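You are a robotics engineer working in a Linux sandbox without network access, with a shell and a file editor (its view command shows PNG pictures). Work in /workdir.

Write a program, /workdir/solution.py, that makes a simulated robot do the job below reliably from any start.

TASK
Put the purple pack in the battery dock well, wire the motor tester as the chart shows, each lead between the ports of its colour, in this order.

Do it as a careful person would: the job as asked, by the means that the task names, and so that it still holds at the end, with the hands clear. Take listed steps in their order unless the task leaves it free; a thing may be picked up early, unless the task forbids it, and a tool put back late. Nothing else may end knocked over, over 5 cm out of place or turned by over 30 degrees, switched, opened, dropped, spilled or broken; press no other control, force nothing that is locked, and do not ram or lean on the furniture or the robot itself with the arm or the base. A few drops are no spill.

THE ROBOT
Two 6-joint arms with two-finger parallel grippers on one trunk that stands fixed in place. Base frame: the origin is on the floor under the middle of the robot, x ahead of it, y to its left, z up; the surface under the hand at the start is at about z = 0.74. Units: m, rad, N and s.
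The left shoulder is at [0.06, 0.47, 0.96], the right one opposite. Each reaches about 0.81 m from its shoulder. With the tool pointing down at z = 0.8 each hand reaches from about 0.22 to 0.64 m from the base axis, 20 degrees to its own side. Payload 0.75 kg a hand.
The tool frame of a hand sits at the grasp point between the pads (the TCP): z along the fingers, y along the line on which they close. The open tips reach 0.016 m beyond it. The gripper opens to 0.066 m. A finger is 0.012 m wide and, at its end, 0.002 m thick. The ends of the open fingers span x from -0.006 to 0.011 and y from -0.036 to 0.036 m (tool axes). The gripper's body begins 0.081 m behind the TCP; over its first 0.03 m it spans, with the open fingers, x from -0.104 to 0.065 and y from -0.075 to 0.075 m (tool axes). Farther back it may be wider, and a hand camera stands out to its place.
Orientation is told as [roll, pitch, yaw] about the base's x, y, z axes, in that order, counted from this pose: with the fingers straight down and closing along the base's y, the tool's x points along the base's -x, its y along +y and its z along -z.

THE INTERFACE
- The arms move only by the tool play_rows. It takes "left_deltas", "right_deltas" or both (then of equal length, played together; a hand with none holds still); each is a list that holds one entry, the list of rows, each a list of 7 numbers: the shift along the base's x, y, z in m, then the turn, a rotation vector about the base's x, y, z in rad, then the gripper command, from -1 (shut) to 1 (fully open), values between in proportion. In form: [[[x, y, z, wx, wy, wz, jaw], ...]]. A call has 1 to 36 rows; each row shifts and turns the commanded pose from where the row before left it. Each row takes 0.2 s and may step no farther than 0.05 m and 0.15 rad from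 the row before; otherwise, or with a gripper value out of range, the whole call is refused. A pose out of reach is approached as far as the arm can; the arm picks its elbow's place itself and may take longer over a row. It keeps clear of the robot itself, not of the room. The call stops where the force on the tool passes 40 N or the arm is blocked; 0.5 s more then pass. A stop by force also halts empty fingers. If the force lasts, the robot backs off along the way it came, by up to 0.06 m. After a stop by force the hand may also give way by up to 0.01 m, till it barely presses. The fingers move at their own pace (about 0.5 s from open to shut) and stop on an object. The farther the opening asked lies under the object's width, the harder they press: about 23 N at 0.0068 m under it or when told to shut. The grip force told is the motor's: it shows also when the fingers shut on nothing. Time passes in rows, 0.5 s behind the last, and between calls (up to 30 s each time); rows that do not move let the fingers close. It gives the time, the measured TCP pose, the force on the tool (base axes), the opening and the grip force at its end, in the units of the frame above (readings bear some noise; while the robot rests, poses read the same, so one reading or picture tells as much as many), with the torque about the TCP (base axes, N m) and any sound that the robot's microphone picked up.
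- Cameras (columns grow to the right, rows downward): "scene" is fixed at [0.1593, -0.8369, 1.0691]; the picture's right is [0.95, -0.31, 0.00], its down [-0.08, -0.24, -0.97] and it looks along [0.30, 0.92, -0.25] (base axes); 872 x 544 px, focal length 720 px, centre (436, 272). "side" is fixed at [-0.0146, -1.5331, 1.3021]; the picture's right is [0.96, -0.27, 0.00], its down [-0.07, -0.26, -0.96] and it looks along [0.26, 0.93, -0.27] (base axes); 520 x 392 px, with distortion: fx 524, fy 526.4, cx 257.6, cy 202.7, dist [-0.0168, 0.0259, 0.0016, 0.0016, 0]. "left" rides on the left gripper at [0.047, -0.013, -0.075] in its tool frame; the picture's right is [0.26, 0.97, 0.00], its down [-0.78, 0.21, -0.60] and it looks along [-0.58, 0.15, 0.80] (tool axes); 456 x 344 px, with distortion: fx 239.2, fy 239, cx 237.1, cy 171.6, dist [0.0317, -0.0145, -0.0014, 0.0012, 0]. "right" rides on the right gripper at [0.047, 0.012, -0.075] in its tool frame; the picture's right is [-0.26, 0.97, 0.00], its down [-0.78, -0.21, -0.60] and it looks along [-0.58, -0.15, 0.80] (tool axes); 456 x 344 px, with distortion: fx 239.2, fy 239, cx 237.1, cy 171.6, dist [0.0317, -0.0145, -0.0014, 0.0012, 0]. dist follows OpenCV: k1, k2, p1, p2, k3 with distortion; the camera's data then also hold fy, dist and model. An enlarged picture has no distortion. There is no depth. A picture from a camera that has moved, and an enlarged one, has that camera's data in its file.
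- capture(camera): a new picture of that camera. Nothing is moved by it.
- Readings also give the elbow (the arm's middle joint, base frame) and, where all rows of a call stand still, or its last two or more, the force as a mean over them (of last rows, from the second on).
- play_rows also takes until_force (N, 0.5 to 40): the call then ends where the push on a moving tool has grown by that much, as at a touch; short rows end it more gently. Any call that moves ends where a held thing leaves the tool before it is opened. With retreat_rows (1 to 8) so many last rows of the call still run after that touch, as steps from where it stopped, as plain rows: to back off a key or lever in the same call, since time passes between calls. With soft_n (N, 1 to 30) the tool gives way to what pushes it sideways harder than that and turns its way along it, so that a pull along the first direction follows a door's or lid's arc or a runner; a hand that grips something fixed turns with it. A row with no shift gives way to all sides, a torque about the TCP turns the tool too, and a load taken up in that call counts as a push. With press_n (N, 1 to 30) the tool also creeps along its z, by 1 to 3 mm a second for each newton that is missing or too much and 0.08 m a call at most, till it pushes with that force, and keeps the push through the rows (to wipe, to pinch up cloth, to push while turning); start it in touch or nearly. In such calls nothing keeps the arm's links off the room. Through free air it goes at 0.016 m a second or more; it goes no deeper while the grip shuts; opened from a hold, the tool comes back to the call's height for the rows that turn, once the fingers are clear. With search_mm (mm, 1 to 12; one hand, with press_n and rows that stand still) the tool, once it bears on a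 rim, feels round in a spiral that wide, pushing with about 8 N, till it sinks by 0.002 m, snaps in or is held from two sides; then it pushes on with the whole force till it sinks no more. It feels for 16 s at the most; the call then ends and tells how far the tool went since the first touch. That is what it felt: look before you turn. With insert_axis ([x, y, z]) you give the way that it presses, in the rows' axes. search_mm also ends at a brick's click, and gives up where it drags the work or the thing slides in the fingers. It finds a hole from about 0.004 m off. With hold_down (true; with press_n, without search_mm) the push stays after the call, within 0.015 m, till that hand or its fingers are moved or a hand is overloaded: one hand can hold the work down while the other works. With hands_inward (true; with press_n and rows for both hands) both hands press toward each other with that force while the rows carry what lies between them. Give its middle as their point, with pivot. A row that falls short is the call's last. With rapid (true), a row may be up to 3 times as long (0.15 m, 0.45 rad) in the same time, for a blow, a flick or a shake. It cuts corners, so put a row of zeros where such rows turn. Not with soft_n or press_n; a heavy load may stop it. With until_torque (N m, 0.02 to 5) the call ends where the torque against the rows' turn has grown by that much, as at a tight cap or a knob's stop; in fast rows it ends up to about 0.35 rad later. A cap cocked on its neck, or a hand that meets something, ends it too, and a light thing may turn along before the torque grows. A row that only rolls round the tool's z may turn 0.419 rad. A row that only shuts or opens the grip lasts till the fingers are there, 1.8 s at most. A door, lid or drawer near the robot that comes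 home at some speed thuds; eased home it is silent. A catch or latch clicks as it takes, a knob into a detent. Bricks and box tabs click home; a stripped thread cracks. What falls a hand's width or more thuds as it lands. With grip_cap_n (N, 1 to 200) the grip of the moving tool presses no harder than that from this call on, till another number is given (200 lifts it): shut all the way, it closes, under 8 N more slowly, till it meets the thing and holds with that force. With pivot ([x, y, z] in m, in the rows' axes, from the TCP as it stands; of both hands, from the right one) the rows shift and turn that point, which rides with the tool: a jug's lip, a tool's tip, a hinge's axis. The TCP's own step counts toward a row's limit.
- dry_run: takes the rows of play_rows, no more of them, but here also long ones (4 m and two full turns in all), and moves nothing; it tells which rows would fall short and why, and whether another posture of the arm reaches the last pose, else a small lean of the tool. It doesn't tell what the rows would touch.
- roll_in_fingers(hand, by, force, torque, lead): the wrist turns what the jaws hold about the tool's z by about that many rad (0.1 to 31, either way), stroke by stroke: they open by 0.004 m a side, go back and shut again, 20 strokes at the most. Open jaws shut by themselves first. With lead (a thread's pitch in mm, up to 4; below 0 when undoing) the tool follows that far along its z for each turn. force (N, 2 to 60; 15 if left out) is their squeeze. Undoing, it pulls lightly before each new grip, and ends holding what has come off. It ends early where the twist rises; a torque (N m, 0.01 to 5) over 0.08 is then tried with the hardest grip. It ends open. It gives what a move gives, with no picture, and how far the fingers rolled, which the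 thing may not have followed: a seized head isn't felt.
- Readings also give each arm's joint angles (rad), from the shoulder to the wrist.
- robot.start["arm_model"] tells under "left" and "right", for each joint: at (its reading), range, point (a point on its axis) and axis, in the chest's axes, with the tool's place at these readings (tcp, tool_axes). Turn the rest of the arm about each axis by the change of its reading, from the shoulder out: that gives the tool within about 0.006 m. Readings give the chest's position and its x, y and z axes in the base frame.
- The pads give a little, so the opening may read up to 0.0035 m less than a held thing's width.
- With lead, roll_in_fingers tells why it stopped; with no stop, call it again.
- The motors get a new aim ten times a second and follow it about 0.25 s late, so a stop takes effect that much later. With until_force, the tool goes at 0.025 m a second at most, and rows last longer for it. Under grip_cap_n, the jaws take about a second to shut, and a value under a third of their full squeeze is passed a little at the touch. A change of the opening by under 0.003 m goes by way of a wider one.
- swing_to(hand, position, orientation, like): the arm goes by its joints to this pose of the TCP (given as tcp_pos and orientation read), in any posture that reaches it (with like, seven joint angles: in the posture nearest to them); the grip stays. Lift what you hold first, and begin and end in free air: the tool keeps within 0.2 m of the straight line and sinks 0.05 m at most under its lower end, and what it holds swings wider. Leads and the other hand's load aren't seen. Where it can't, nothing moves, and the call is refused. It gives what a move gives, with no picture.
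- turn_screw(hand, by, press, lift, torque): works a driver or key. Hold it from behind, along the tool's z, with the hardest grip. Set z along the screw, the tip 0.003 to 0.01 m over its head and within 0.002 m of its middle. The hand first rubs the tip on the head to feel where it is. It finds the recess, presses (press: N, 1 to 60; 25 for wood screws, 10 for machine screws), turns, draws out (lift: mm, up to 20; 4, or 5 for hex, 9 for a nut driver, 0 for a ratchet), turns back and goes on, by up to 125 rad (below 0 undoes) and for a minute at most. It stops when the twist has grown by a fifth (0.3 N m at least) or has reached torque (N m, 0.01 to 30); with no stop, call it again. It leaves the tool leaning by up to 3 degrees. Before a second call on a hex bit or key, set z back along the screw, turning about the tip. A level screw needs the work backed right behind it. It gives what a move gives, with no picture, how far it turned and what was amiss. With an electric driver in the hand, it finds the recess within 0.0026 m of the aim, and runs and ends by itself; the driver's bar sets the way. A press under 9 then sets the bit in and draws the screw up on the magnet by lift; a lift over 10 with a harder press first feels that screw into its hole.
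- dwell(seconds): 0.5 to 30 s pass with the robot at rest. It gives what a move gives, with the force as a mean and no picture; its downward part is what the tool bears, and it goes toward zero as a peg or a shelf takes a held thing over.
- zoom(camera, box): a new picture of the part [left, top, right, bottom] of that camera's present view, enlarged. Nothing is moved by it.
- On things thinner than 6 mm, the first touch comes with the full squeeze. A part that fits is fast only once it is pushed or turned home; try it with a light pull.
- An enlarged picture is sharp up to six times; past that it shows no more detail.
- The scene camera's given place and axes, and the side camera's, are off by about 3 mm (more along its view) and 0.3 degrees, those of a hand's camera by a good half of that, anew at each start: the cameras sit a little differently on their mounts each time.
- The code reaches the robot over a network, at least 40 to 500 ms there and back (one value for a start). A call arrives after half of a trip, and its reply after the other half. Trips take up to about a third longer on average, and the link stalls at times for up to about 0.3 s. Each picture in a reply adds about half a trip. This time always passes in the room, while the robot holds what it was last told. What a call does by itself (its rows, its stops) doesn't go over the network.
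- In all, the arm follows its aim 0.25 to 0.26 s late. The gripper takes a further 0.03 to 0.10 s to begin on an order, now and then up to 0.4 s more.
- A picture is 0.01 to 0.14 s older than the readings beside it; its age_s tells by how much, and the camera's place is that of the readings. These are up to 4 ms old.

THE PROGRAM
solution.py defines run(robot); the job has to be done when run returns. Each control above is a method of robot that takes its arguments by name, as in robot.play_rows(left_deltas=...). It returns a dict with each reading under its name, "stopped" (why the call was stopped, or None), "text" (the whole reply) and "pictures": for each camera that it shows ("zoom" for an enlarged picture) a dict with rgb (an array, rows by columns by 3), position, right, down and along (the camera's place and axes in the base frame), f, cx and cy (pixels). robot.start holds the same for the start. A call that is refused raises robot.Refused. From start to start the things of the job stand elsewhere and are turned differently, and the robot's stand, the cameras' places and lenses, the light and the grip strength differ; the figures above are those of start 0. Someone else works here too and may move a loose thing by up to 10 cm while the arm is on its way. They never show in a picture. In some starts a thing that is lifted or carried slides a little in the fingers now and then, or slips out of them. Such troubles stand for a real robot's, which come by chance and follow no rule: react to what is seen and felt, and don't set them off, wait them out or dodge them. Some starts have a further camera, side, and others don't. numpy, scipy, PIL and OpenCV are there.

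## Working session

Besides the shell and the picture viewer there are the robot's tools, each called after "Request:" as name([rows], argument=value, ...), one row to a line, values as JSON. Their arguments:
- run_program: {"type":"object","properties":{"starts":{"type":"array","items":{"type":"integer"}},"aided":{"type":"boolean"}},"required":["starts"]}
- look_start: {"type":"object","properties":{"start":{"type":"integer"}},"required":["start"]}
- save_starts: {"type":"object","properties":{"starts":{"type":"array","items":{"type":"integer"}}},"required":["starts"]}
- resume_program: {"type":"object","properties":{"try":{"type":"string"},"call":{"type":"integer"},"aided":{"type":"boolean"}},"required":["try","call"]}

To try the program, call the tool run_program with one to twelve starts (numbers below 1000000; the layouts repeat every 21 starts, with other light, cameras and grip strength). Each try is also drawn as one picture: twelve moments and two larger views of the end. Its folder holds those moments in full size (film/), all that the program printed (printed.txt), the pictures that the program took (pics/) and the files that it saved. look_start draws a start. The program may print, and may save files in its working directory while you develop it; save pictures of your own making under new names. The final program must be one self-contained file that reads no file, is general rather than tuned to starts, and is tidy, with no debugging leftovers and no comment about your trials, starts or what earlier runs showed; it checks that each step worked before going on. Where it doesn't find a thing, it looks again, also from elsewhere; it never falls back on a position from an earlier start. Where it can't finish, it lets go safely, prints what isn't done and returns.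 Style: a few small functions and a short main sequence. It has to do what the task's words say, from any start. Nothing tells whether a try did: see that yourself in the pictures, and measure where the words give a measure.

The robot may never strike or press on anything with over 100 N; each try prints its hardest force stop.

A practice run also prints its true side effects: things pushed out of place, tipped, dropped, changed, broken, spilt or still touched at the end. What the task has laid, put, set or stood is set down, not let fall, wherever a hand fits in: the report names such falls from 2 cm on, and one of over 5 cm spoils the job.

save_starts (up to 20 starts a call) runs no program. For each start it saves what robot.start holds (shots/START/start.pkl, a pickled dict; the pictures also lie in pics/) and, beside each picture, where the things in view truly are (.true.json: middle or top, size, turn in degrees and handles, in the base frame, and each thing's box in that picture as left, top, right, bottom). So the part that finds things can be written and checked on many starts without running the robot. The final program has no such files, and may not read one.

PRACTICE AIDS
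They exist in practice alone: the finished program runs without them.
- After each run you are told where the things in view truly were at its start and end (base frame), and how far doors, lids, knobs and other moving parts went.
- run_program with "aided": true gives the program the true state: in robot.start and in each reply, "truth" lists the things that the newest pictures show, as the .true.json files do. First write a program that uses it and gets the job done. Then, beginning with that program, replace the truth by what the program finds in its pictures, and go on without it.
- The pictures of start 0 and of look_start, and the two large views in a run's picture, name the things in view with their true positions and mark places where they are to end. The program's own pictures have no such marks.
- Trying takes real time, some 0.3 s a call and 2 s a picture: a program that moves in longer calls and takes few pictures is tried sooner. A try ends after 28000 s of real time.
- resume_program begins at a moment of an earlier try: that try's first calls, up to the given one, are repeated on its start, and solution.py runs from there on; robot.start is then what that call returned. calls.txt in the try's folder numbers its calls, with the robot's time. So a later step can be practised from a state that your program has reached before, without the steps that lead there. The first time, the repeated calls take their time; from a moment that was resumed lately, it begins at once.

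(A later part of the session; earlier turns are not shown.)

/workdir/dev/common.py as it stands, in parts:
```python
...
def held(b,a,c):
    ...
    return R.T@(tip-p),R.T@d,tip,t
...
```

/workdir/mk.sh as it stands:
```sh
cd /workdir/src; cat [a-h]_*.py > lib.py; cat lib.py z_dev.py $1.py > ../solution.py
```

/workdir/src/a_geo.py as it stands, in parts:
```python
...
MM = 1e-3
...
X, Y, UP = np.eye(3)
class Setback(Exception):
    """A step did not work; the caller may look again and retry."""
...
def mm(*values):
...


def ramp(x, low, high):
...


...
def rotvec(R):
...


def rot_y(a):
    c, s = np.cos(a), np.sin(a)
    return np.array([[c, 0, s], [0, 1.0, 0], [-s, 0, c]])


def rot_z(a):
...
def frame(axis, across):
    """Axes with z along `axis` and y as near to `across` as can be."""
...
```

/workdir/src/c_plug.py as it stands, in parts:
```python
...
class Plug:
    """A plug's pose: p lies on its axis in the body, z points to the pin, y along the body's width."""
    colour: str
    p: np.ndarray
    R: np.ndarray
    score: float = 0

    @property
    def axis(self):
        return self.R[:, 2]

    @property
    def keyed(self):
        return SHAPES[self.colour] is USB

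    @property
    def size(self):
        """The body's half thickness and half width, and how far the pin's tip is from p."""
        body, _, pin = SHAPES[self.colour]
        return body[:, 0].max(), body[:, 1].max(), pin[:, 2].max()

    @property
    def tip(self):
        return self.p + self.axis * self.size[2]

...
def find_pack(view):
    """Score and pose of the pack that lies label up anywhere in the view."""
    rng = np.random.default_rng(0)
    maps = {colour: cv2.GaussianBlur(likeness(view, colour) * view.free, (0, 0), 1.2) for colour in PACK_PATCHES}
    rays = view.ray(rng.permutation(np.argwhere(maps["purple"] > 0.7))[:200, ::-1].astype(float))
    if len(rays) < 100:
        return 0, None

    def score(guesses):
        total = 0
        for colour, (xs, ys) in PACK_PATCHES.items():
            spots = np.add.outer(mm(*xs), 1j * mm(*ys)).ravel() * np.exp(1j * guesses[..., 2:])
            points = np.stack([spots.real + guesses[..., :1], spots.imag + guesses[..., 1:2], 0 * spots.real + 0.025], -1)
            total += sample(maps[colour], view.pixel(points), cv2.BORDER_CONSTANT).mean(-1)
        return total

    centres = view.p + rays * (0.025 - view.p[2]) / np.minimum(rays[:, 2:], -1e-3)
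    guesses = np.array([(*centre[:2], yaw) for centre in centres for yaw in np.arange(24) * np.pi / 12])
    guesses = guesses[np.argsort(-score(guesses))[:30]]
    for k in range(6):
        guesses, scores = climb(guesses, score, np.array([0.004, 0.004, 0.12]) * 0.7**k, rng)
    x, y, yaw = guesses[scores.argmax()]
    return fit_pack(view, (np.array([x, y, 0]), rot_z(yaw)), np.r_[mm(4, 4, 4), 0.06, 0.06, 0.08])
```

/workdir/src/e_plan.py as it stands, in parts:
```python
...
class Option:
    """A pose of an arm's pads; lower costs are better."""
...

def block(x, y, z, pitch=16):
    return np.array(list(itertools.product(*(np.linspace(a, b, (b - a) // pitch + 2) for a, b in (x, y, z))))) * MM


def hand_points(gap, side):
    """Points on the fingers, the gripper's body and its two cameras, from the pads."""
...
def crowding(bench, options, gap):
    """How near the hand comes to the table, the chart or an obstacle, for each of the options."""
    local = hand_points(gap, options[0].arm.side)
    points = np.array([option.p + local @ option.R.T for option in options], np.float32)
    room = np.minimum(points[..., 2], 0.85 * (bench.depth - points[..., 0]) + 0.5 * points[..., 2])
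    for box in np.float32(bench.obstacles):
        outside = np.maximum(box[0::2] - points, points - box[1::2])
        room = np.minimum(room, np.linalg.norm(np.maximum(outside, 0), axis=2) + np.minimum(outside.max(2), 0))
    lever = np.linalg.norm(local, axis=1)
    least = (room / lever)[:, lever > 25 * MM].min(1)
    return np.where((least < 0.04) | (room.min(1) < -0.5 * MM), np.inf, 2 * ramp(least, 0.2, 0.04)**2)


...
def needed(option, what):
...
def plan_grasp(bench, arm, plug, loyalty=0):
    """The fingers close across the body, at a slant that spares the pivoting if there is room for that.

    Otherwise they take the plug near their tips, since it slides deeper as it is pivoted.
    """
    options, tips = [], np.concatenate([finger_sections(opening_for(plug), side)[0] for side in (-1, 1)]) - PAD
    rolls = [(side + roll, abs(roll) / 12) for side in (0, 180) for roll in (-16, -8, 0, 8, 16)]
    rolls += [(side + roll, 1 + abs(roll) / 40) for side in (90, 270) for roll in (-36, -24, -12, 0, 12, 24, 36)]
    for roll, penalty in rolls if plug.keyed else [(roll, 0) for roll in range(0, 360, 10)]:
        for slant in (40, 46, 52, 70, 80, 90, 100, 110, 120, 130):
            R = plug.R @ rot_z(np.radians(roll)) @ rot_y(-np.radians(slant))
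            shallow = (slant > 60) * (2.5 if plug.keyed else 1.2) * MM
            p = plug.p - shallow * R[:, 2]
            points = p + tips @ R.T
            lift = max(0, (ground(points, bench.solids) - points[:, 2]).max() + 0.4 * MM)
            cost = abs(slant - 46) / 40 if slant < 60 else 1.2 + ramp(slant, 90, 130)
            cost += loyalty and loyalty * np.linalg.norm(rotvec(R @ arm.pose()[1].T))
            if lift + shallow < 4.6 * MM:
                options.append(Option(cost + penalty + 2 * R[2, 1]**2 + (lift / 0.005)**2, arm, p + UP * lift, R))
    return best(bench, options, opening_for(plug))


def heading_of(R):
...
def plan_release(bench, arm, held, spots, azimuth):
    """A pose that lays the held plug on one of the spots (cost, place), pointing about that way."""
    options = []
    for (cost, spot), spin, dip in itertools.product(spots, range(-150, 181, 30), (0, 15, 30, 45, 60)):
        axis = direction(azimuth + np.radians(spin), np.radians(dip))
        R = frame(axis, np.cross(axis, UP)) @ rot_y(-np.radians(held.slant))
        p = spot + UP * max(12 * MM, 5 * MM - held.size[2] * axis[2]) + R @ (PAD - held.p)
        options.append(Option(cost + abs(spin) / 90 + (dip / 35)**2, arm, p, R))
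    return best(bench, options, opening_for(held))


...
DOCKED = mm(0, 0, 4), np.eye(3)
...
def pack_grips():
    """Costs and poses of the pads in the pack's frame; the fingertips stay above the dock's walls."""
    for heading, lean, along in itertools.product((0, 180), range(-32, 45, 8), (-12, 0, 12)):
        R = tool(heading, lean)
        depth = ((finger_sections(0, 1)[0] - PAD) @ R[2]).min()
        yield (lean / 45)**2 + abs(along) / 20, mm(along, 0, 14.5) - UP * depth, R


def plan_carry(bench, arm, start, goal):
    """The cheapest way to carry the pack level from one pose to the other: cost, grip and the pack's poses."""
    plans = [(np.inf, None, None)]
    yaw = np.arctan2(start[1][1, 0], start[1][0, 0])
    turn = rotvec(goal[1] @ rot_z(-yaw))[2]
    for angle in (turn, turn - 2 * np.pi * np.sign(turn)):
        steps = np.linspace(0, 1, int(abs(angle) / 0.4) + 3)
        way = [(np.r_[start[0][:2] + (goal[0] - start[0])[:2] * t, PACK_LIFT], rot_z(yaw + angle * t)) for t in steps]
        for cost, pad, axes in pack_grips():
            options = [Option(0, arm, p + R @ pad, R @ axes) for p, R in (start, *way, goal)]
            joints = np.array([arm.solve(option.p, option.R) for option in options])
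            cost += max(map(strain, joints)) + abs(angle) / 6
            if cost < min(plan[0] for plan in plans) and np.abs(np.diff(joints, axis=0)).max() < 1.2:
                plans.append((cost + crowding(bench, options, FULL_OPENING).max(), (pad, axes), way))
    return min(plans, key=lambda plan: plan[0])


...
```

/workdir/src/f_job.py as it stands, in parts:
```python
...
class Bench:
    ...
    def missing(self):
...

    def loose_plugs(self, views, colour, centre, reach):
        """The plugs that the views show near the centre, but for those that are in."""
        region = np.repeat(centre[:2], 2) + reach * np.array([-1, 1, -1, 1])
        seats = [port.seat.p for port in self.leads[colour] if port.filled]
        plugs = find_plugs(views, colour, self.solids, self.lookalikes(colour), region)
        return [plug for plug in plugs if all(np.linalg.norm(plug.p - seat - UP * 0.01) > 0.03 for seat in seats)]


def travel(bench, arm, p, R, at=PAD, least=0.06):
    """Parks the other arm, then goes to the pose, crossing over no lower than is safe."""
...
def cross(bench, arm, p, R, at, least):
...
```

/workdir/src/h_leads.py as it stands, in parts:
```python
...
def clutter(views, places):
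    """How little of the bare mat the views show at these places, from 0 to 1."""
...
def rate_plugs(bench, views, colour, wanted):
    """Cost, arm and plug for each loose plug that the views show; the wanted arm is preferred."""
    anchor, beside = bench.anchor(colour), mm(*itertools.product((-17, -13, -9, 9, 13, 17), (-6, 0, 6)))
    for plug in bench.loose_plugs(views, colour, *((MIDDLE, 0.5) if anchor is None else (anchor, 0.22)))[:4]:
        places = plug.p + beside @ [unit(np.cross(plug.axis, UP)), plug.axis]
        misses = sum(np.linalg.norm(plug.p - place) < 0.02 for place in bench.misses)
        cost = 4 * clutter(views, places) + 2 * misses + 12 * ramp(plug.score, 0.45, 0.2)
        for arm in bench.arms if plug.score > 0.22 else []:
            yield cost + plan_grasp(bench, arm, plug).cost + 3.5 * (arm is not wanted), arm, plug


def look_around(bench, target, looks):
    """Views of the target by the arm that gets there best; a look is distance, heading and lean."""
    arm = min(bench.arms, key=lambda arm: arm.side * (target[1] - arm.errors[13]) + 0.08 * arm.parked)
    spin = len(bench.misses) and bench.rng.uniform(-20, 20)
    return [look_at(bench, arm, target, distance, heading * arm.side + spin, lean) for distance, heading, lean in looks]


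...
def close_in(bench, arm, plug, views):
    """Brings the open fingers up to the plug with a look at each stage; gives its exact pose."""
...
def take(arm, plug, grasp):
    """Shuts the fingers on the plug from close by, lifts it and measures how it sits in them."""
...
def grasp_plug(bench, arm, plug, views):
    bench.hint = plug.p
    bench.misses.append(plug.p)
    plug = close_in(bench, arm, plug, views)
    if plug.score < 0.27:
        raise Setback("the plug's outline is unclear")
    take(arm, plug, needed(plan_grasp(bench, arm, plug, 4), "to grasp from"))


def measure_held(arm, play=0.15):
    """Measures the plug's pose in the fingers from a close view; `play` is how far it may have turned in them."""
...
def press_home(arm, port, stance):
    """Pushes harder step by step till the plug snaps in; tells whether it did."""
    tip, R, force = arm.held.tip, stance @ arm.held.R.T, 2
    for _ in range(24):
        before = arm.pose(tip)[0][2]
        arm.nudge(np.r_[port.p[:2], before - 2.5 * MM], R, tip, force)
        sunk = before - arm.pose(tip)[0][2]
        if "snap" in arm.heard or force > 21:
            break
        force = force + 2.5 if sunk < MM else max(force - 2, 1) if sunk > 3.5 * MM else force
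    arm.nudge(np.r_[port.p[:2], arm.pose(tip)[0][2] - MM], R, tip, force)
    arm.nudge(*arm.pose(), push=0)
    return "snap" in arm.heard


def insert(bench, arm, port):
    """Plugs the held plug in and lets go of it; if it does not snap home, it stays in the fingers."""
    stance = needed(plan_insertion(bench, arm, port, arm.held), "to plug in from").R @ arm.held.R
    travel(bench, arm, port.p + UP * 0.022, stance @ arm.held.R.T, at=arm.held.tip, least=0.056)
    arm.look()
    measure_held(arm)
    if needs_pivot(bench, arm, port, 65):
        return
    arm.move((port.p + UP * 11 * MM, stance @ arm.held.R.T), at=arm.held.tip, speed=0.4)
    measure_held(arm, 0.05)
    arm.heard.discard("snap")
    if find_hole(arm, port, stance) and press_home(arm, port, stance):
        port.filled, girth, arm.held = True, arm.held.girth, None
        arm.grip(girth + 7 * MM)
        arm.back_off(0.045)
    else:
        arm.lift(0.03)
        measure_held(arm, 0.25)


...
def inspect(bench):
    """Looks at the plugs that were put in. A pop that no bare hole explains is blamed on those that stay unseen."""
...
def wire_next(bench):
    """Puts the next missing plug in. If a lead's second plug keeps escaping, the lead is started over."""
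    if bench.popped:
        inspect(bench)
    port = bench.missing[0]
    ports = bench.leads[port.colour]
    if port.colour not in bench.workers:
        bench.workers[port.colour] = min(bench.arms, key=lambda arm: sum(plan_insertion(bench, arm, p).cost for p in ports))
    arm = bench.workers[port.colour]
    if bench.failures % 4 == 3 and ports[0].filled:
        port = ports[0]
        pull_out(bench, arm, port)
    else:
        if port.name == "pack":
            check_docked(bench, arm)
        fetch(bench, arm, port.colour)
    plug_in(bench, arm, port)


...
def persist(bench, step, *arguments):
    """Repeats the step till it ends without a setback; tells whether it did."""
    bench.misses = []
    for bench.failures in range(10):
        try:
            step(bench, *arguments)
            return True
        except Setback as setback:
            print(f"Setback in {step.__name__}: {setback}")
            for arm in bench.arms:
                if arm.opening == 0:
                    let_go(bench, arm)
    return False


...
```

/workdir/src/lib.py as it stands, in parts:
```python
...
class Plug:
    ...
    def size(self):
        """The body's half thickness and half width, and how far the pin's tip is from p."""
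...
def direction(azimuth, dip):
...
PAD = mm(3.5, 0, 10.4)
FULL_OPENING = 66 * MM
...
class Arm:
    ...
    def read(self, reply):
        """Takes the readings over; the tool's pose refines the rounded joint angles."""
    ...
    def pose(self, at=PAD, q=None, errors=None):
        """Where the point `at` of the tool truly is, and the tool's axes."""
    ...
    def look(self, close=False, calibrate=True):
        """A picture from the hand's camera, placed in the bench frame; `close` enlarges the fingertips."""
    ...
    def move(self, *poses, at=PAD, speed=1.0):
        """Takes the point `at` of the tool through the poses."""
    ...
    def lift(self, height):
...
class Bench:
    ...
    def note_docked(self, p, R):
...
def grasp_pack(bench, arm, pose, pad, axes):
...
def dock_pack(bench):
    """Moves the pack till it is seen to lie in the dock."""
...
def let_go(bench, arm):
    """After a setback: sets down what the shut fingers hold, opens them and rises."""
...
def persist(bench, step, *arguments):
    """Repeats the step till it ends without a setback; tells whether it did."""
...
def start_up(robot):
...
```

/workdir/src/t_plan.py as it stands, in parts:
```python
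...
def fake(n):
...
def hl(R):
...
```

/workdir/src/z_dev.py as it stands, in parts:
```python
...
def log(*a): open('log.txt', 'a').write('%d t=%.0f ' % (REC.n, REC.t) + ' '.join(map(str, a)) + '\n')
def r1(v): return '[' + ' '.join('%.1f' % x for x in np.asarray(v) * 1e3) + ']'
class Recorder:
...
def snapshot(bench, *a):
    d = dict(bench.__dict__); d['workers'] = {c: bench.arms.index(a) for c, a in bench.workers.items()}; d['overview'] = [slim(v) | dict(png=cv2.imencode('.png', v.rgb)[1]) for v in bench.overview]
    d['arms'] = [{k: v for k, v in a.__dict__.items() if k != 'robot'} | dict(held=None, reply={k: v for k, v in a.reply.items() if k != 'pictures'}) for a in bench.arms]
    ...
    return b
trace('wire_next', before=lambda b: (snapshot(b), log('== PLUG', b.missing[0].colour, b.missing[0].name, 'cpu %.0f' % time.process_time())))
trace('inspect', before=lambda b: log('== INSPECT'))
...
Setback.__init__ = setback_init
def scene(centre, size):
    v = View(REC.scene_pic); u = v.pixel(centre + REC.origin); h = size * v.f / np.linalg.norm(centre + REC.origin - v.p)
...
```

```bash
cd /workdir/src; python3 - <<'E'
import re
def sub(f,a,b):
    s=open(f).read(); assert s.count(a)==1,(f,a,s.count(a)); open(f,'w').write(s.replace(a,b))
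# robot body keep-out
sub('e_plan.py','''def block(x, y, z, pitch=16):''','''# The part of the robot's own stand that reaches over the table, in the base frame.
STAND = mm(0, 190, -600, 600, 775, 830)


def block(x, y, z, pitch=16):''')
sub('e_plan.py','''    local = hand_points(gap, options[0].arm.side)
''','''    arm = options[0].arm
    local = hand_points(gap, arm.side)
''')
sub('e_plan.py','''np.float32(bench.obstacles):''','''np.float32([*bench.obstacles, STAND + np.repeat(arm.errors[12:], 2)]):''')
sub('e_plan.py','''the table, the chart or an obstacle,''','''the table, the chart, the stand or an obstacle,''')
# misses steer the grasp
sub('e_plan.py','''    Otherwise they take the plug near their tips, since it slides deeper as it is pivoted.
    """
''','''    Otherwise they take the plug near their tips, since it slides deeper as it is pivoted.
    `loyalty` favours the hand's present axes; those that have failed on this plug are avoided.
    """
    failed = [miss.R for miss in bench.misses_at(plug) if miss.arm is arm]
''')
sub('e_plan.py','''            cost += loyalty and loyalty * np.linalg.norm(rotvec(R @ arm.pose()[1].T))
''','''            cost += (loyalty and loyalty * angle(R, arm.pose()[1])) + sum(2 * ramp(angle(R, old), 0.8, 0.2) for old in failed)
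''')
sub('a_geo.py','''def rot_y(a):''','''def angle(a, b):
    return np.arccos(np.clip(((a * b).sum() - 1) / 2, -1, 1))


def rot_y(a):''')
s=open('e_plan.py').read()
s=s.replace('''    for angle in (turn, turn - 2 * np.pi * np.sign(turn)):
        steps = np.linspace(0, 1, int(abs(angle) / 0.4) + 3)''','''    for spin in (turn, turn - 2 * np.pi * np.sign(turn)):
        steps = np.linspace(0, 1, int(abs(spin) / 0.4) + 3)''').replace('rot_z(yaw + angle * t)','rot_z(yaw + spin * t)').replace('abs(angle) / 6','abs(spin) / 6')
open('e_plan.py','w').write(s)
sub('f_job.py','''    def loose_plugs(self,''','''    def misses_at(self, plug):
        """The grasps that have failed where this plug lies."""
        return [miss for miss in self.misses if np.linalg.norm(miss.p - plug.p) < 0.02]

    def loose_plugs(self,''')
sub('h_leads.py','''        misses = sum(np.linalg.norm(plug.p - place) < 0.02 for place in bench.misses)
        cost = 4 * clutter(views, places) + 2 * misses + 12 * ramp(plug.score, 0.45, 0.2)
        for arm in bench.arms if plug.score > 0.22 else []:
            yield cost + plan_grasp(bench, arm, plug).cost + 3.5 * (arm is not wanted), arm, plug
''','''        cost = 4 * clutter(views, places) + 12 * ramp(plug.score, 0.45, 0.2)
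        for arm in bench.arms if plug.score > 0.22 else []:
            doubt = sum(2 if miss.arm is arm else 1 for miss in bench.misses_at(plug))
            yield cost + doubt + plan_grasp(bench, arm, plug).cost + 3.5 * (arm is not wanted), arm, plug
''')
sub('h_leads.py','''spin = len(bench.misses) and bench''','''spin = bench.failures and bench''')
sub('h_leads.py','''    bench.misses.append(plug.p)
    plug = close_in(bench, arm, plug, views)
    if plug.score < 0.27:
        raise Setback("the plug's outline is unclear")
    take(arm, plug, needed(plan_grasp(bench, arm, plug, 4), "to grasp from"))
''','''    try:
        exact = close_in(bench, arm, plug, views)
        if exact.score < 0.27:
            raise Setback("the plug's outline is unclear")
        take(arm, exact, needed(plan_grasp(bench, arm, exact, 4), "to grasp from"))
    except Setback:
        bench.misses.append(Option(0, arm, plug.p, arm.pose()[1]))
        raise
''')
# release: a flat plug held on edge is tipped over
sub('e_plan.py','''    """A pose that lays the held plug on one of the spots (cost, place), pointing about that way."""
    options = []
    for (cost, spot), spin, dip in itertools.product(spots, range(-150, 181, 30), (0, 15, 30, 45, 60)):
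        axis = direction(azimuth + np.radians(spin), np.radians(dip))
        R = frame(axis, np.cross(axis, UP)) @ rot_y(-np.radians(held.slant))
''','''    """A pose that lays the held plug on one of the spots (cost, place), pointing about that way.

    A flat plug that is held on edge is rolled, so that it comes to lie on its broad side.
    """
    options, rolls = [], [(0, 0)] if held.girth == 2 * held.size[1] else [(-0.66, 0), (0.66, 0), (0, 3)]
    for (cost, spot), spin, dip, (roll, penalty) in itertools.product(spots, range(-150, 181, 30), range(0, 61, 15), rolls):
        axis = direction(azimuth + np.radians(spin), np.radians(dip))
        R = frame(axis, np.cross(axis, UP)) @ rot_z(roll) @ rot_y(-np.radians(held.slant))
''')
sub('e_plan.py','''Option(cost + abs(spin) / 90 + (dip / 35)**2''','''Option(cost + penalty + abs(spin) / 90 + (dip / 35)**2''')
# pressing
sub('h_leads.py','''    """Pushes harder step by step till the plug snaps in; tells whether it did."""''','''    """Pushes harder step by step till the plug snaps in or gives way in the fingers; tells whether it snapped."""''')
sub('h_leads.py','''        if "snap" in arm.heard or force > 21:
''','''        if "snap" in arm.heard or force > 16 or np.linalg.norm((arm.pose(tip)[0] - port.p)[:2]) > 5.5 * MM:
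''')
sub('h_leads.py','''    travel(bench, arm, port.p + UP * 0.022, stance @ arm.held.R.T, at=arm.held.tip, least=0.056)
    arm.look()
    measure_held(arm)
''','''    R = stance @ arm.held.R.T
    for offset in mm((-40, 0, 45), (0, 0, 22)):
        travel(bench, arm, port.p + rot_z(np.radians(heading_of(R))) @ offset, R, at=arm.held.tip, least=0.05)
        arm.look()
    measure_held(arm)
''')
sub('h_leads.py','''    if bench.popped:
        inspect(bench)
    port = bench.missing[0]
''','''    if bench.popped:
        inspect(bench)
    if not bench.missing:
        return
    port = bench.missing[0]
''')
sub('h_leads.py','''        except Setback as setback:''','''        except (Setback, ValueError, cv2.error) as setback:''')
sub('z_dev.py',"d['workers'] = {c: bench.arms.index(a) for c, a in bench.workers.items()};","d['misses'] = []; d['workers'] = {c: bench.arms.index(a) for c, a in bench.workers.items()};")
sub('z_dev.py',"log('== PLUG', b.missing[0].colour, b.missing[0].name,","b.missing and log('== PLUG', b.missing[0].colour, b.missing[0].name,")
E
grep -n "angle" [a-h]_*.py | grep -v '"""' | cut -c1-150; sed -n '/^def cross/,/^def park/p' f_job.py
```

```text
a_geo.py:47:def angle(a, b):
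b_bench.py:24:def rectangle(x, y, z, dx, dy, inner, outer, counts, cut=1.5):
b_bench.py:35:        return rectangle(x, y, z, 2.55, 6.4, "black", "ring", (1, 3), 0.5)
b_bench.py:45:    rows = rectangle(-84.55, 172.15, 0, 177.35, 349.75, "mat", "table", (24, 48))
b_bench.py:52:            rows += rectangle(x, label, 34, 7.6, 13.1, colour, box, (4, 6)) + hole(colour, x, port, 34)
b_bench.py:54:        rows += rectangle(x, 118.05, 34, 6.5, 14.05, colour, "tester", (4, 6)) + hole(colour, x, 92, 34)
b_bench.py:55:    rows += rectangle(-46, 126.1, 34, 9.9, 38, "black", "tester", (4, 14))
b_bench.py:56:    rows += rectangle(0, 0, 3.4, 66, 40, "dock", "mat", (20, 12), 3)
c_plug.py:74:    return np.abs(chroma), np.angle(chroma, deg=True), log.mean(2)
c_plug.py:276:    rows = rectangle(0, 0, 25, 10.2, 21.3, "white", "purple", (6, 16))
c_plug.py:278:        rows += rectangle(0, 0, 25, 48, 23.5, "purple", beside, (20, 10), 3)
c_plug.py:280:        rows += rectangle(19.5 * side, 0, 25, 5.5, 14, colour, "purple", (4, 12)) + hole(colour, 35 * side, 0, 25)
d_arm.py:60:        angles = Rotation.from_matrix(R @ FINGERS_DOWN).as_euler("xyz")
d_arm.py:62:            self.read(self.robot.swing_to(hand=self.name, position=p.tolist(), orientation=angles.tolist(),
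d_arm.py:69:        q = np.delete(reply[self.name + "_joint angles"], 2)
e_plan.py:111:            cost += (loyalty and loyalty * angle(R, arm.pose()[1])) + sum(2 * ramp(angle(R, old), 0.8, 0.2) for old in failed)
def cross(bench, arm, p, R, at, least):
    here, axes = arm.pose(at)
    for height in np.arange(least, 0.25, 0.025):
        rise, fall = ((np.r_[point[:2], max(point[2], height)], turn) for point, turn in ((here, axes), (p, R)))
        way = arm.path(arm.solve(*rise, at), *fall, at, 0.5)
        if crowding(bench, [Option(0, arm, *arm.pose(PAD, q)) for q in way], max(arm.opening, arm.gap)).max() < 1.5:
            break
    stops = [pose for pose, end in ((rise, here), (fall, p)) if pose[0][2] > end[2] + 5 * MM]
    arm.move(*stops, (p, R), at=at)


def park(bench, arm):
```

```bash
cd /workdir/src; python3 - <<'E'
def sub(f,a,b):
    s=open(f).read(); assert s.count(a)==1,(f,a,s.count(a)); open(f,'w').write(s.replace(a,b))
sub('c_plug.py','''    @property
    def girth(self):
        """For a plug told in a tool's frame: its width between the pads."""
        return 2 * self.size[int(abs(self.R[1, 1]) > 0.7)]
''','''    @property
    def on_edge(self):
        """For a plug told in a tool's frame: whether it is flat and has its broad sides toward the pads."""
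        return self.keyed and abs(self.R[1, 1]) < 0.7

    @property
    def girth(self):
        """For a plug told in a tool's frame: its width between the pads."""
        return 2 * self.size[0 if self.on_edge else 1]
''')
sub('e_plan.py','''[(0, 0)] if held.girth == 2 * held.size[1] else [(-0.66, 0), (0.66, 0), (0, 3)]''','''[(-0.66, 0), (0.66, 0), (0, 3)] if held.on_edge else [(0, 0)]''')
sub('e_plan.py','''max(12 * MM, 5 * MM - held.size[2] * axis[2])''','''max((12 + 6 * abs(roll)) * MM, 5 * MM - held.size[2] * axis[2])''')
sub('c_plug.py','''(np.array([x, y, 0]), rot_z(yaw)), np.r_[mm(4, 4, 4), 0.06, 0.06, 0.08])''','''(np.array([x, y, 0]), rot_z(yaw)), np.r_[mm(4, 4, 4), 0.06, 0.06, 0.08])''')
E
cat > t_tmp.py <<'E'
from t_plan import *
for n in (7,4):
  b,T,o=fake(n); b.note_docked(*DOCKED); arm=b.arms[0]
  for sl in (50,60,90,115):
    held=Plug('white',PAD,rot_y(np.radians(sl))@rot_z(np.pi/2))
    r=plan_release(b,arm,held,[(0,mm(-95,212,0))],np.pi); print(sl,r.cost,r1(r.p),hl(r.R),np.degrees(np.arcsin((r.R@held.R)[2])).round())
E
python3 t_tmp.py
cat > x8.py <<'E'
def run(robot):
    robot = Recorder(robot); bench = start_up(robot); arm = bench.arms[1]
    persist(bench, dock_pack)
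    rng = np.random.default_rng(int(abs(robot.start['left_tcp_pos'][0]) * 1e4))
    for k in range(4):
        if bench.pack is None: break
        pose = bench.pack; bench.pack = None
        goal = mm(rng.uniform(-25, 25), -(12, 25, 40, 60)[k] * rng.uniform(.7, 1.2), 0), rot_z(rng.uniform(-1, 1) * (.1, .3, .7, .9)[k])
        cost, grip, way = plan_carry(bench, arm, pose, goal)
        log('== DROP', r1(goal[0]), np.degrees(rotvec(goal[1])).round(), cost)
        try:
            grasp_pack(bench, arm, pose, *grip)
            arm.move(*[(p + R @ grip[0], R @ grip[1]) for p, R in way], speed=0.7)
            arm.grip(FULL_OPENING); arm.lift(0.05)
        except Setback: let_go(bench, arm)
        arm.look()
        log('== TRUE', [(r1(np.array(t['centre']) - REC.origin), t['yaw'] + 90, t['tilt']) for t in REC.truth if 'pack' in t['name']])
        for f in range(2):
            try: dock_pack(bench); break
            except Setback:
                if arm.opening == 0: let_go(bench, arm)
        log('== DOCKED', bench.pack is not None)
E
sh /workdir/mk.sh x8
```

```text
50 1.183673469387755 [-95. 212.  16.] -66/-17/38 [ 36. -50. -15.]
60 0.7683468856642105 [-95. 212.  16.] 12/-9/-37 [-36. -50. -15.]
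90 0.3333333333333333 [-95. 212.  16.] -30/0/38 [ 38. -52.  -0.]
115 0.0 [-95. 212.  16.] -16/20/41 [ 38. -52.  -0.]
50 1.183673469387755 [-95. 212.  16.] -66/-17/38 [ 36. -50. -15.]
60 0.7683468856642105 [-95. 212.  16.] 12/-9/-37 [-36. -50. -15.]
90 0.5170068027210883 [-95. 212.  16.] -30/15/38 [ 36. -50. -15.]
115 0.21714547202638623 [-95. 212.  16.] -16/20/41 [ 38. -52.  -0.]
```

Request:
run_program(starts=[13,14,15,16], aided=true)

```text
start 13: the program crashed; ended at 53 s after 42 calls; force stops 0; side effects: none; picture: runs/028_start13/film.png
truly, at the start (base frame, m): purple pack middle [0.601, -0.231, 0.752], turned -53.0 degrees; battery dock well top [0.492, -0.152, 0.744], turned -90.0 degrees; blue lead middle [0.393, 0.185, 0.743]; blue plug middle [0.386, 0.301, 0.746], turned 2.0 degrees; blue plug middle [0.393, 0.068, 0.746], turned -178.0 degrees; yellow lead middle [0.388, -0.139, 0.743]; yellow plug middle [0.399, -0.023, 0.746], turned -7.0 degrees; yellow plug middle [0.372, -0.254, 0.746], turned 173.0 degrees; orange lead middle [0.357, 0.248, 0.743]; orange plug middle [0.371, 0.364, 0.746], turned -9.0 degrees; orange plug middle [0.337, 0.134, 0.746], turned 171.0 degrees; white lead middle [0.415, -0.227, 0.743]; white plug middle [0.408, -0.114, 0.744], turned 2.0 degrees; white plug middle [0.416, -0.341, 0.744], turned -178.0 degrees; red lead middle [0.269, 0.212, 0.743]; red plug middle [0.256, 0.326, 0.746], turned 5.0 degrees
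truly, at the end (base frame, m): purple pack middle [0.491, -0.153, 0.756], turned -90.0 degrees; battery dock well top [0.492, -0.152, 0.744], turned -90.0 degrees; blue lead middle [0.393, 0.185, 0.743]; blue plug middle [0.386, 0.301, 0.746], turned 2.0 degrees; blue plug middle [0.393, 0.068, 0.746], turned -178.0 degrees; yellow lead middle [0.388, -0.139, 0.743]; yellow plug middle [0.399, -0.023, 0.746], turned -7.0 degrees; yellow plug middle [0.372, -0.254, 0.746], turned 173.0 degrees; orange lead middle [0.357, 0.248, 0.743]; orange plug middle [0.371, 0.364, 0.746], turned -9.0 degrees; orange plug middle [0.337, 0.134, 0.746], turned 171.0 degrees; white lead middle [0.415, -0.227, 0.743]; white plug middle [0.408, -0.114, 0.744], turned 2.0 degrees; white plug middle [0.416, -0.341, 0.744], turned -178.0 degrees; red lead middle [0.269, 0.212, 0.743]; red plug middle [0.256, 0.326, 0.746], turned 5.0 degrees
Traceback (most recent call last):
  File "solution.py", line 1866, in run
    grasp_pack(bench, arm, pose, *grip)
    ~~~~~~~~~~^^^^^^^^^^^^^^^^^^^^^^^^^
TypeError: Value after * must be an iterable, not NoneType

start 14: the program crashed; ended at 66 s after 44 calls; force stops 0; side effects: none; picture: runs/028_start14/film.png
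truly, at the start (base frame, m): purple pack middle [0.506, -0.15, 0.752], turned 12.0 degrees; battery dock well top [0.492, -0.002, 0.744], turned -90.0 degrees; blue lead middle [0.382, 0.336, 0.744]; blue plug middle [0.373, 0.452, 0.746], turned 3.0 degrees; blue plug middle [0.383, 0.219, 0.746], turned -178.0 degrees; yellow lead middle [0.379, 0.033, 0.743]; yellow plug middle [0.382, 0.149, 0.746], turned -3.0 degrees; yellow plug middle [0.37, -0.083, 0.746], turned 177.0 degrees; orange lead middle [0.307, 0.33, 0.743]; orange plug middle [0.308, 0.447, 0.746], turned -2.0 degrees; orange plug middle [0.299, 0.214, 0.746], turned 178.0 degrees; white lead middle [0.337, 0.1, 0.743]; white plug middle [0.34, 0.214, 0.744], turned -3.0 degrees; white plug middle [0.327, -0.014, 0.744], turned 177.0 degrees; red lead middle [0.384, 0.414, 0.743]; red plug middle [0.415, 0.524, 0.746], turned -18.0 degrees
truly, at the end (base frame, m): purple pack middle [0.491, -0.003, 0.756], turned -90.0 degrees; battery dock well top [0.492, -0.002, 0.744], turned -90.0 degrees; blue lead middle [0.382, 0.336, 0.744]; blue plug middle [0.373, 0.452, 0.746], turned 3.0 degrees; blue plug middle [0.383, 0.219, 0.746], turned -178.0 degrees; yellow lead middle [0.379, 0.033, 0.743]; yellow plug middle [0.382, 0.149, 0.746], turned -3.0 degrees; yellow plug middle [0.37, -0.083, 0.746], turned 177.0 degrees; orange lead middle [0.307, 0.33, 0.743]; orange plug middle [0.308, 0.447, 0.746], turned -2.0 degrees; orange plug middle [0.299, 0.214, 0.746], turned 178.0 degrees; white lead middle [0.337, 0.1, 0.743]; white plug middle [0.34, 0.214, 0.744], turned -3.0 degrees; white plug middle [0.327, -0.014, 0.744], turned 177.0 degrees; red lead middle [0.384, 0.414, 0.743];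 red plug middle [0.415, 0.524, 0.746], turned -18.0 degrees
Traceback (most recent call last):
  File "solution.py", line 1866, in run
    grasp_pack(bench, arm, pose, *grip)
    ~~~~~~~~~~^^^^^^^^^^^^^^^^^^^^^^^^^
TypeError: Value after * must be an iterable, not NoneType

start 15: the program crashed; ended at 52 s after 39 calls; force stops 0; side effects: none; picture: runs/028_start15/film.png
truly, at the start (base frame, m): purple pack middle [0.505, -0.258, 0.752], turned -62.0 degrees; battery dock well top [0.492, -0.152, 0.744], turned -90.0 degrees; blue lead middle [0.36, 0.161, 0.745]; blue plug middle [0.355, 0.277, 0.746], turned -1.0 degrees; blue plug middle [0.358, 0.044, 0.746], turned -179.0 degrees; yellow lead middle [0.374, -0.157, 0.743]; yellow plug middle [0.383, -0.041, 0.746], turned -6.0 degrees; yellow plug middle [0.358, -0.273, 0.746], turned 174.0 degrees; orange lead middle [0.361, 0.246, 0.743]; orange plug middle [0.37, 0.363, 0.746], turned -5.0 degrees; orange plug middle [0.347, 0.131, 0.746], turned 176.0 degrees; white lead middle [0.29, -0.158, 0.743]; white plug middle [0.296, -0.045, 0.744], turned -5.0 degrees; white plug middle [0.277, -0.272, 0.744], turned 175.0 degrees; red lead middle [0.234, 0.051, 0.743]; red plug middle [0.235, 0.165, 0.746], turned -2.0 degrees
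truly, at the end (base frame, m): purple pack middle [0.493, -0.151, 0.756], turned -90.0 degrees; battery dock well top [0.492, -0.152, 0.744], turned -90.0 degrees; blue lead middle [0.36, 0.161, 0.745]; blue plug middle [0.355, 0.277, 0.746], turned -1.0 degrees; blue plug middle [0.358, 0.044, 0.746], turned -179.0 degrees; yellow lead middle [0.374, -0.157, 0.743]; yellow plug middle [0.383, -0.041, 0.746], turned -6.0 degrees; yellow plug middle [0.358, -0.273, 0.746], turned 174.0 degrees; orange lead middle [0.361, 0.246, 0.743]; orange plug middle [0.37, 0.363, 0.746], turned -5.0 degrees; orange plug middle [0.347, 0.131, 0.746], turned 176.0 degrees; white lead middle [0.29, -0.158, 0.743]; white plug middle [0.296, -0.045, 0.744], turned -5.0 degrees; white plug middle [0.277, -0.272, 0.744], turned 175.0 degrees; red lead middle [0.234, 0.051, 0.743]; red plug middle [0.235, 0.165, 0.746], turned -2.0 degrees
Traceback (most recent call last):
  File "solution.py", line 1866, in run
    grasp_pack(bench, arm, pose, *grip)
    ~~~~~~~~~~^^^^^^^^^^^^^^^^^^^^^^^^^
TypeError: Value after * must be an iterable, not NoneType

start 16: the program crashed; ended at 52 s after 39 calls; force stops 0; side effects: none; picture: runs/028_start16/film.png
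truly, at the start (base frame, m): purple pack middle [0.55, -0.267, 0.752], turned -77.0 degrees; battery dock well top [0.542, -0.152, 0.744], turned -90.0 degrees; blue lead middle [0.428, 0.222, 0.743]; blue plug middle [0.434, 0.339, 0.746], turned -4.0 degrees; blue plug middle [0.417, 0.106, 0.746], turned 176.0 degrees; yellow lead middle [0.448, -0.19, 0.743]; yellow plug middle [0.461, -0.074, 0.746], turned -8.0 degrees; yellow plug middle [0.428, -0.305, 0.746], turned 172.0 degrees; orange lead middle [0.365, 0.235, 0.743]; orange plug middle [0.381, 0.35, 0.746], turned -9.0 degrees; orange plug middle [0.343, 0.12, 0.746], turned 171.0 degrees; white lead middle [0.386, -0.148, 0.743]; white plug middle [0.372, -0.035, 0.744], turned 5.0 degrees; white plug middle [0.394, -0.262, 0.744], turned -175.0 degrees; red lead middle [0.329, 0.151, 0.743]; red plug middle [0.332, 0.265, 0.746], turned -3.0 degrees
truly, at the end (base frame, m): purple pack middle [0.541, -0.153, 0.756], turned -90.0 degrees; battery dock well top [0.542, -0.152, 0.744], turned -90.0 degrees; blue lead middle [0.428, 0.222, 0.743]; blue plug middle [0.434, 0.339, 0.746], turned -4.0 degrees; blue plug middle [0.417, 0.106, 0.746], turned 176.0 degrees; yellow lead middle [0.448, -0.19, 0.743]; yellow plug middle [0.461, -0.074, 0.746], turned -8.0 degrees; yellow plug middle [0.428, -0.305, 0.746], turned 172.0 degrees; orange lead middle [0.365, 0.235, 0.743]; orange plug middle [0.381, 0.35, 0.746], turned -9.0 degrees; orange plug middle [0.343, 0.12, 0.746], turned 171.0 degrees; white lead middle [0.386, -0.148, 0.743]; white plug middle [0.372, -0.035, 0.744], turned 5.0 degrees; white plug middle [0.394, -0.262, 0.744], turned -175.0 degrees; red lead middle [0.329, 0.151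, 0.743]; red plug middle [0.332, 0.265, 0.746], turned -3.0 degrees
Traceback (most recent call last):
  File "solution.py", line 1866, in run
    grasp_pack(bench, arm, pose, *grip)
    ~~~~~~~~~~^^^^^^^^^^^^^^^^^^^^^^^^^
TypeError: Value after * must be an iterable, not NoneType
```

```bash
cd /workdir/src; python3 - <<'E'
def sub(f,a,b):
    s=open(f).read(); assert s.count(a)==1,(f,a,s.count(a)); open(f,'w').write(s.replace(a,b))
sub('c_plug.py','''(np.array([x, y, 0]), rot_z(yaw)), np.r_[mm(4, 4, 4), 0.06, 0.06, 0.08])''','''(np.array([x, y, 4 * MM]), rot_z(yaw)), np.r_[mm(4, 4, 6), 0.12, 0.08, 0.08])''')
sub('e_plan.py','''    for heading, lean, along in itertools.product((0, 180), range(-32, 45, 8), (-12, 0, 12)):''','''    for raised, heading, lean, along in itertools.product((0, 4), (0, 180), range(-32, 45, 8), (-12, 0, 12)):''')
sub('e_plan.py','''abs(along) / 20, mm(along, 0, 14.5) - UP * depth, R''','''abs(along) / 20 + raised, mm(along, 0, 14.5 + raised) - UP * depth, R''')
sub('x8.py','rng.uniform(.7, 1.2), 0)','rng.uniform(.7, 1.2), 24)')
sub('z_dev.py',"def scene(centre, size):","def scene(centre, size):")
E
sh /workdir/mk.sh x8
```

```text
(no output)
```

Request:
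run_program(starts=[13,14,16], aided=true)

```text
start 13: the program ran to its end; ended at 295 s after 237 calls; force stops 0; side effects: none; picture: runs/029_start13/film.png
truly, at the start (base frame, m): purple pack middle [0.601, -0.231, 0.752], turned -53.0 degrees; battery dock well top [0.492, -0.152, 0.744], turned -90.0 degrees; blue lead middle [0.393, 0.185, 0.743]; blue plug middle [0.386, 0.301, 0.746], turned 2.0 degrees; blue plug middle [0.393, 0.068, 0.746], turned -178.0 degrees; yellow lead middle [0.388, -0.139, 0.743]; yellow plug middle [0.399, -0.023, 0.746], turned -7.0 degrees; yellow plug middle [0.372, -0.254, 0.746], turned 173.0 degrees; orange lead middle [0.357, 0.248, 0.743]; orange plug middle [0.371, 0.364, 0.746], turned -9.0 degrees; orange plug middle [0.337, 0.134, 0.746], turned 171.0 degrees; white lead middle [0.415, -0.227, 0.743]; white plug middle [0.408, -0.114, 0.744], turned 2.0 degrees; white plug middle [0.416, -0.341, 0.744], turned -178.0 degrees; red lead middle [0.269, 0.212, 0.743]; red plug middle [0.256, 0.326, 0.746], turned 5.0 degrees
truly, at the end (base frame, m): purple pack middle [0.492, -0.152, 0.756], turned -90.0 degrees; battery dock well top [0.492, -0.152, 0.744], turned -90.0 degrees; blue lead middle [0.393, 0.185, 0.743]; blue plug middle [0.386, 0.301, 0.746], turned 2.0 degrees; blue plug middle [0.393, 0.068, 0.746], turned -178.0 degrees; yellow lead middle [0.388, -0.139, 0.743]; yellow plug middle [0.399, -0.023, 0.746], turned -7.0 degrees; yellow plug middle [0.372, -0.254, 0.746], turned 173.0 degrees; orange lead middle [0.357, 0.248, 0.743]; orange plug middle [0.371, 0.364, 0.746], turned -9.0 degrees; orange plug middle [0.337, 0.134, 0.746], turned 171.0 degrees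; white lead middle [0.415, -0.227, 0.743]; white plug middle [0.408, -0.114, 0.744], turned 2.0 degrees; white plug middle [0.416, -0.341, 0.744], turned -178.0 degrees; red lead middle [0.269, 0.212, 0.743]; red plug middle [0.256, 0.326, 0.746], turned 5.0 degrees

start 14: the program ran to its end; ended at 425 s after 271 calls; force stops 0; side effects: none; picture: runs/029_start14/film.png
truly, at the start (base frame, m): purple pack middle [0.506, -0.15, 0.752], turned 12.0 degrees; battery dock well top [0.492, -0.002, 0.744], turned -90.0 degrees; blue lead middle [0.382, 0.336, 0.744]; blue plug middle [0.373, 0.452, 0.746], turned 3.0 degrees; blue plug middle [0.383, 0.219, 0.746], turned -178.0 degrees; yellow lead middle [0.379, 0.033, 0.743]; yellow plug middle [0.382, 0.149, 0.746], turned -3.0 degrees; yellow plug middle [0.37, -0.083, 0.746], turned 177.0 degrees; orange lead middle [0.307, 0.33, 0.743]; orange plug middle [0.308, 0.447, 0.746], turned -2.0 degrees; orange plug middle [0.299, 0.214, 0.746], turned 178.0 degrees; white lead middle [0.337, 0.1, 0.743]; white plug middle [0.34, 0.214, 0.744], turned -3.0 degrees; white plug middle [0.327, -0.014, 0.744], turned 177.0 degrees; red lead middle [0.384, 0.414, 0.743]; red plug middle [0.415, 0.524, 0.746], turned -18.0 degrees
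truly, at the end (base frame, m): purple pack middle [0.491, -0.003, 0.756], turned -90.0 degrees; battery dock well top [0.492, -0.002, 0.744], turned -90.0 degrees; blue lead middle [0.382, 0.336, 0.744]; blue plug middle [0.373, 0.452, 0.746], turned 3.0 degrees; blue plug middle [0.383, 0.219, 0.746], turned -178.0 degrees; yellow lead middle [0.379, 0.033, 0.743]; yellow plug middle [0.382, 0.149, 0.746], turned -3.0 degrees; yellow plug middle [0.37, -0.083, 0.746], turned 177.0 degrees; orange lead middle [0.307, 0.33, 0.743]; orange plug middle [0.308, 0.447, 0.746], turned -2.0 degrees; orange plug middle [0.299, 0.214, 0.746], turned 178.0 degrees; white lead middle [0.337, 0.1, 0.743]; white plug middle [0.34, 0.214, 0.744], turned -3.0 degrees; white plug middle [0.327, -0.014, 0.744], turned 177.0 degrees; red lead middle [0.384, 0.414, 0.743]; red plug middle [0.415, 0.524, 0.746], turned -18.0 degrees

start 16: the program ran to its end; ended at 349 s after 230 calls; force stops 0; side effects: none; picture: runs/029_start16/film.png
truly, at the start (base frame, m): purple pack middle [0.55, -0.267, 0.752], turned -77.0 degrees; battery dock well top [0.542, -0.152, 0.744], turned -90.0 degrees; blue lead middle [0.428, 0.222, 0.743]; blue plug middle [0.434, 0.339, 0.746], turned -4.0 degrees; blue plug middle [0.417, 0.106, 0.746], turned 176.0 degrees; yellow lead middle [0.448, -0.19, 0.743]; yellow plug middle [0.461, -0.074, 0.746], turned -8.0 degrees; yellow plug middle [0.428, -0.305, 0.746], turned 172.0 degrees; orange lead middle [0.365, 0.235, 0.743]; orange plug middle [0.381, 0.35, 0.746], turned -9.0 degrees; orange plug middle [0.343, 0.12, 0.746], turned 171.0 degrees; white lead middle [0.386, -0.148, 0.743]; white plug middle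 [0.372, -0.035, 0.744], turned 5.0 degrees; white plug middle [0.394, -0.262, 0.744], turned -175.0 degrees; red lead middle [0.329, 0.151, 0.743]; red plug middle [0.332, 0.265, 0.746], turned -3.0 degrees
truly, at the end (base frame, m): purple pack middle [0.541, -0.153, 0.756], turned -90.0 degrees; battery dock well top [0.542, -0.152, 0.744], turned -90.0 degrees; blue lead middle [0.428, 0.222, 0.743]; blue plug middle [0.434, 0.339, 0.746], turned -4.0 degrees; blue plug middle [0.417, 0.106, 0.746], turned 176.0 degrees; yellow lead middle [0.448, -0.19, 0.743]; yellow plug middle [0.461, -0.074, 0.746], turned -8.0 degrees; yellow plug middle [0.428, -0.305, 0.746], turned 172.0 degrees; orange lead middle [0.365, 0.235, 0.743]; orange plug middle [0.381, 0.35, 0.746], turned -9.0 degrees; orange plug middle [0.343, 0.12, 0.746], turned 171.0 degrees; white lead middle [0.386, -0.148, 0.743]; white plug middle [0.372, -0.035, 0.744], turned 5.0 degrees; white plug middle [0.394, -0.262, 0.744], turned -175.0 degrees; red lead middle [0.329, 0.151, 0.743]; red plug middle [0.332, 0.265, 0.746], turned -3.0 degrees
```

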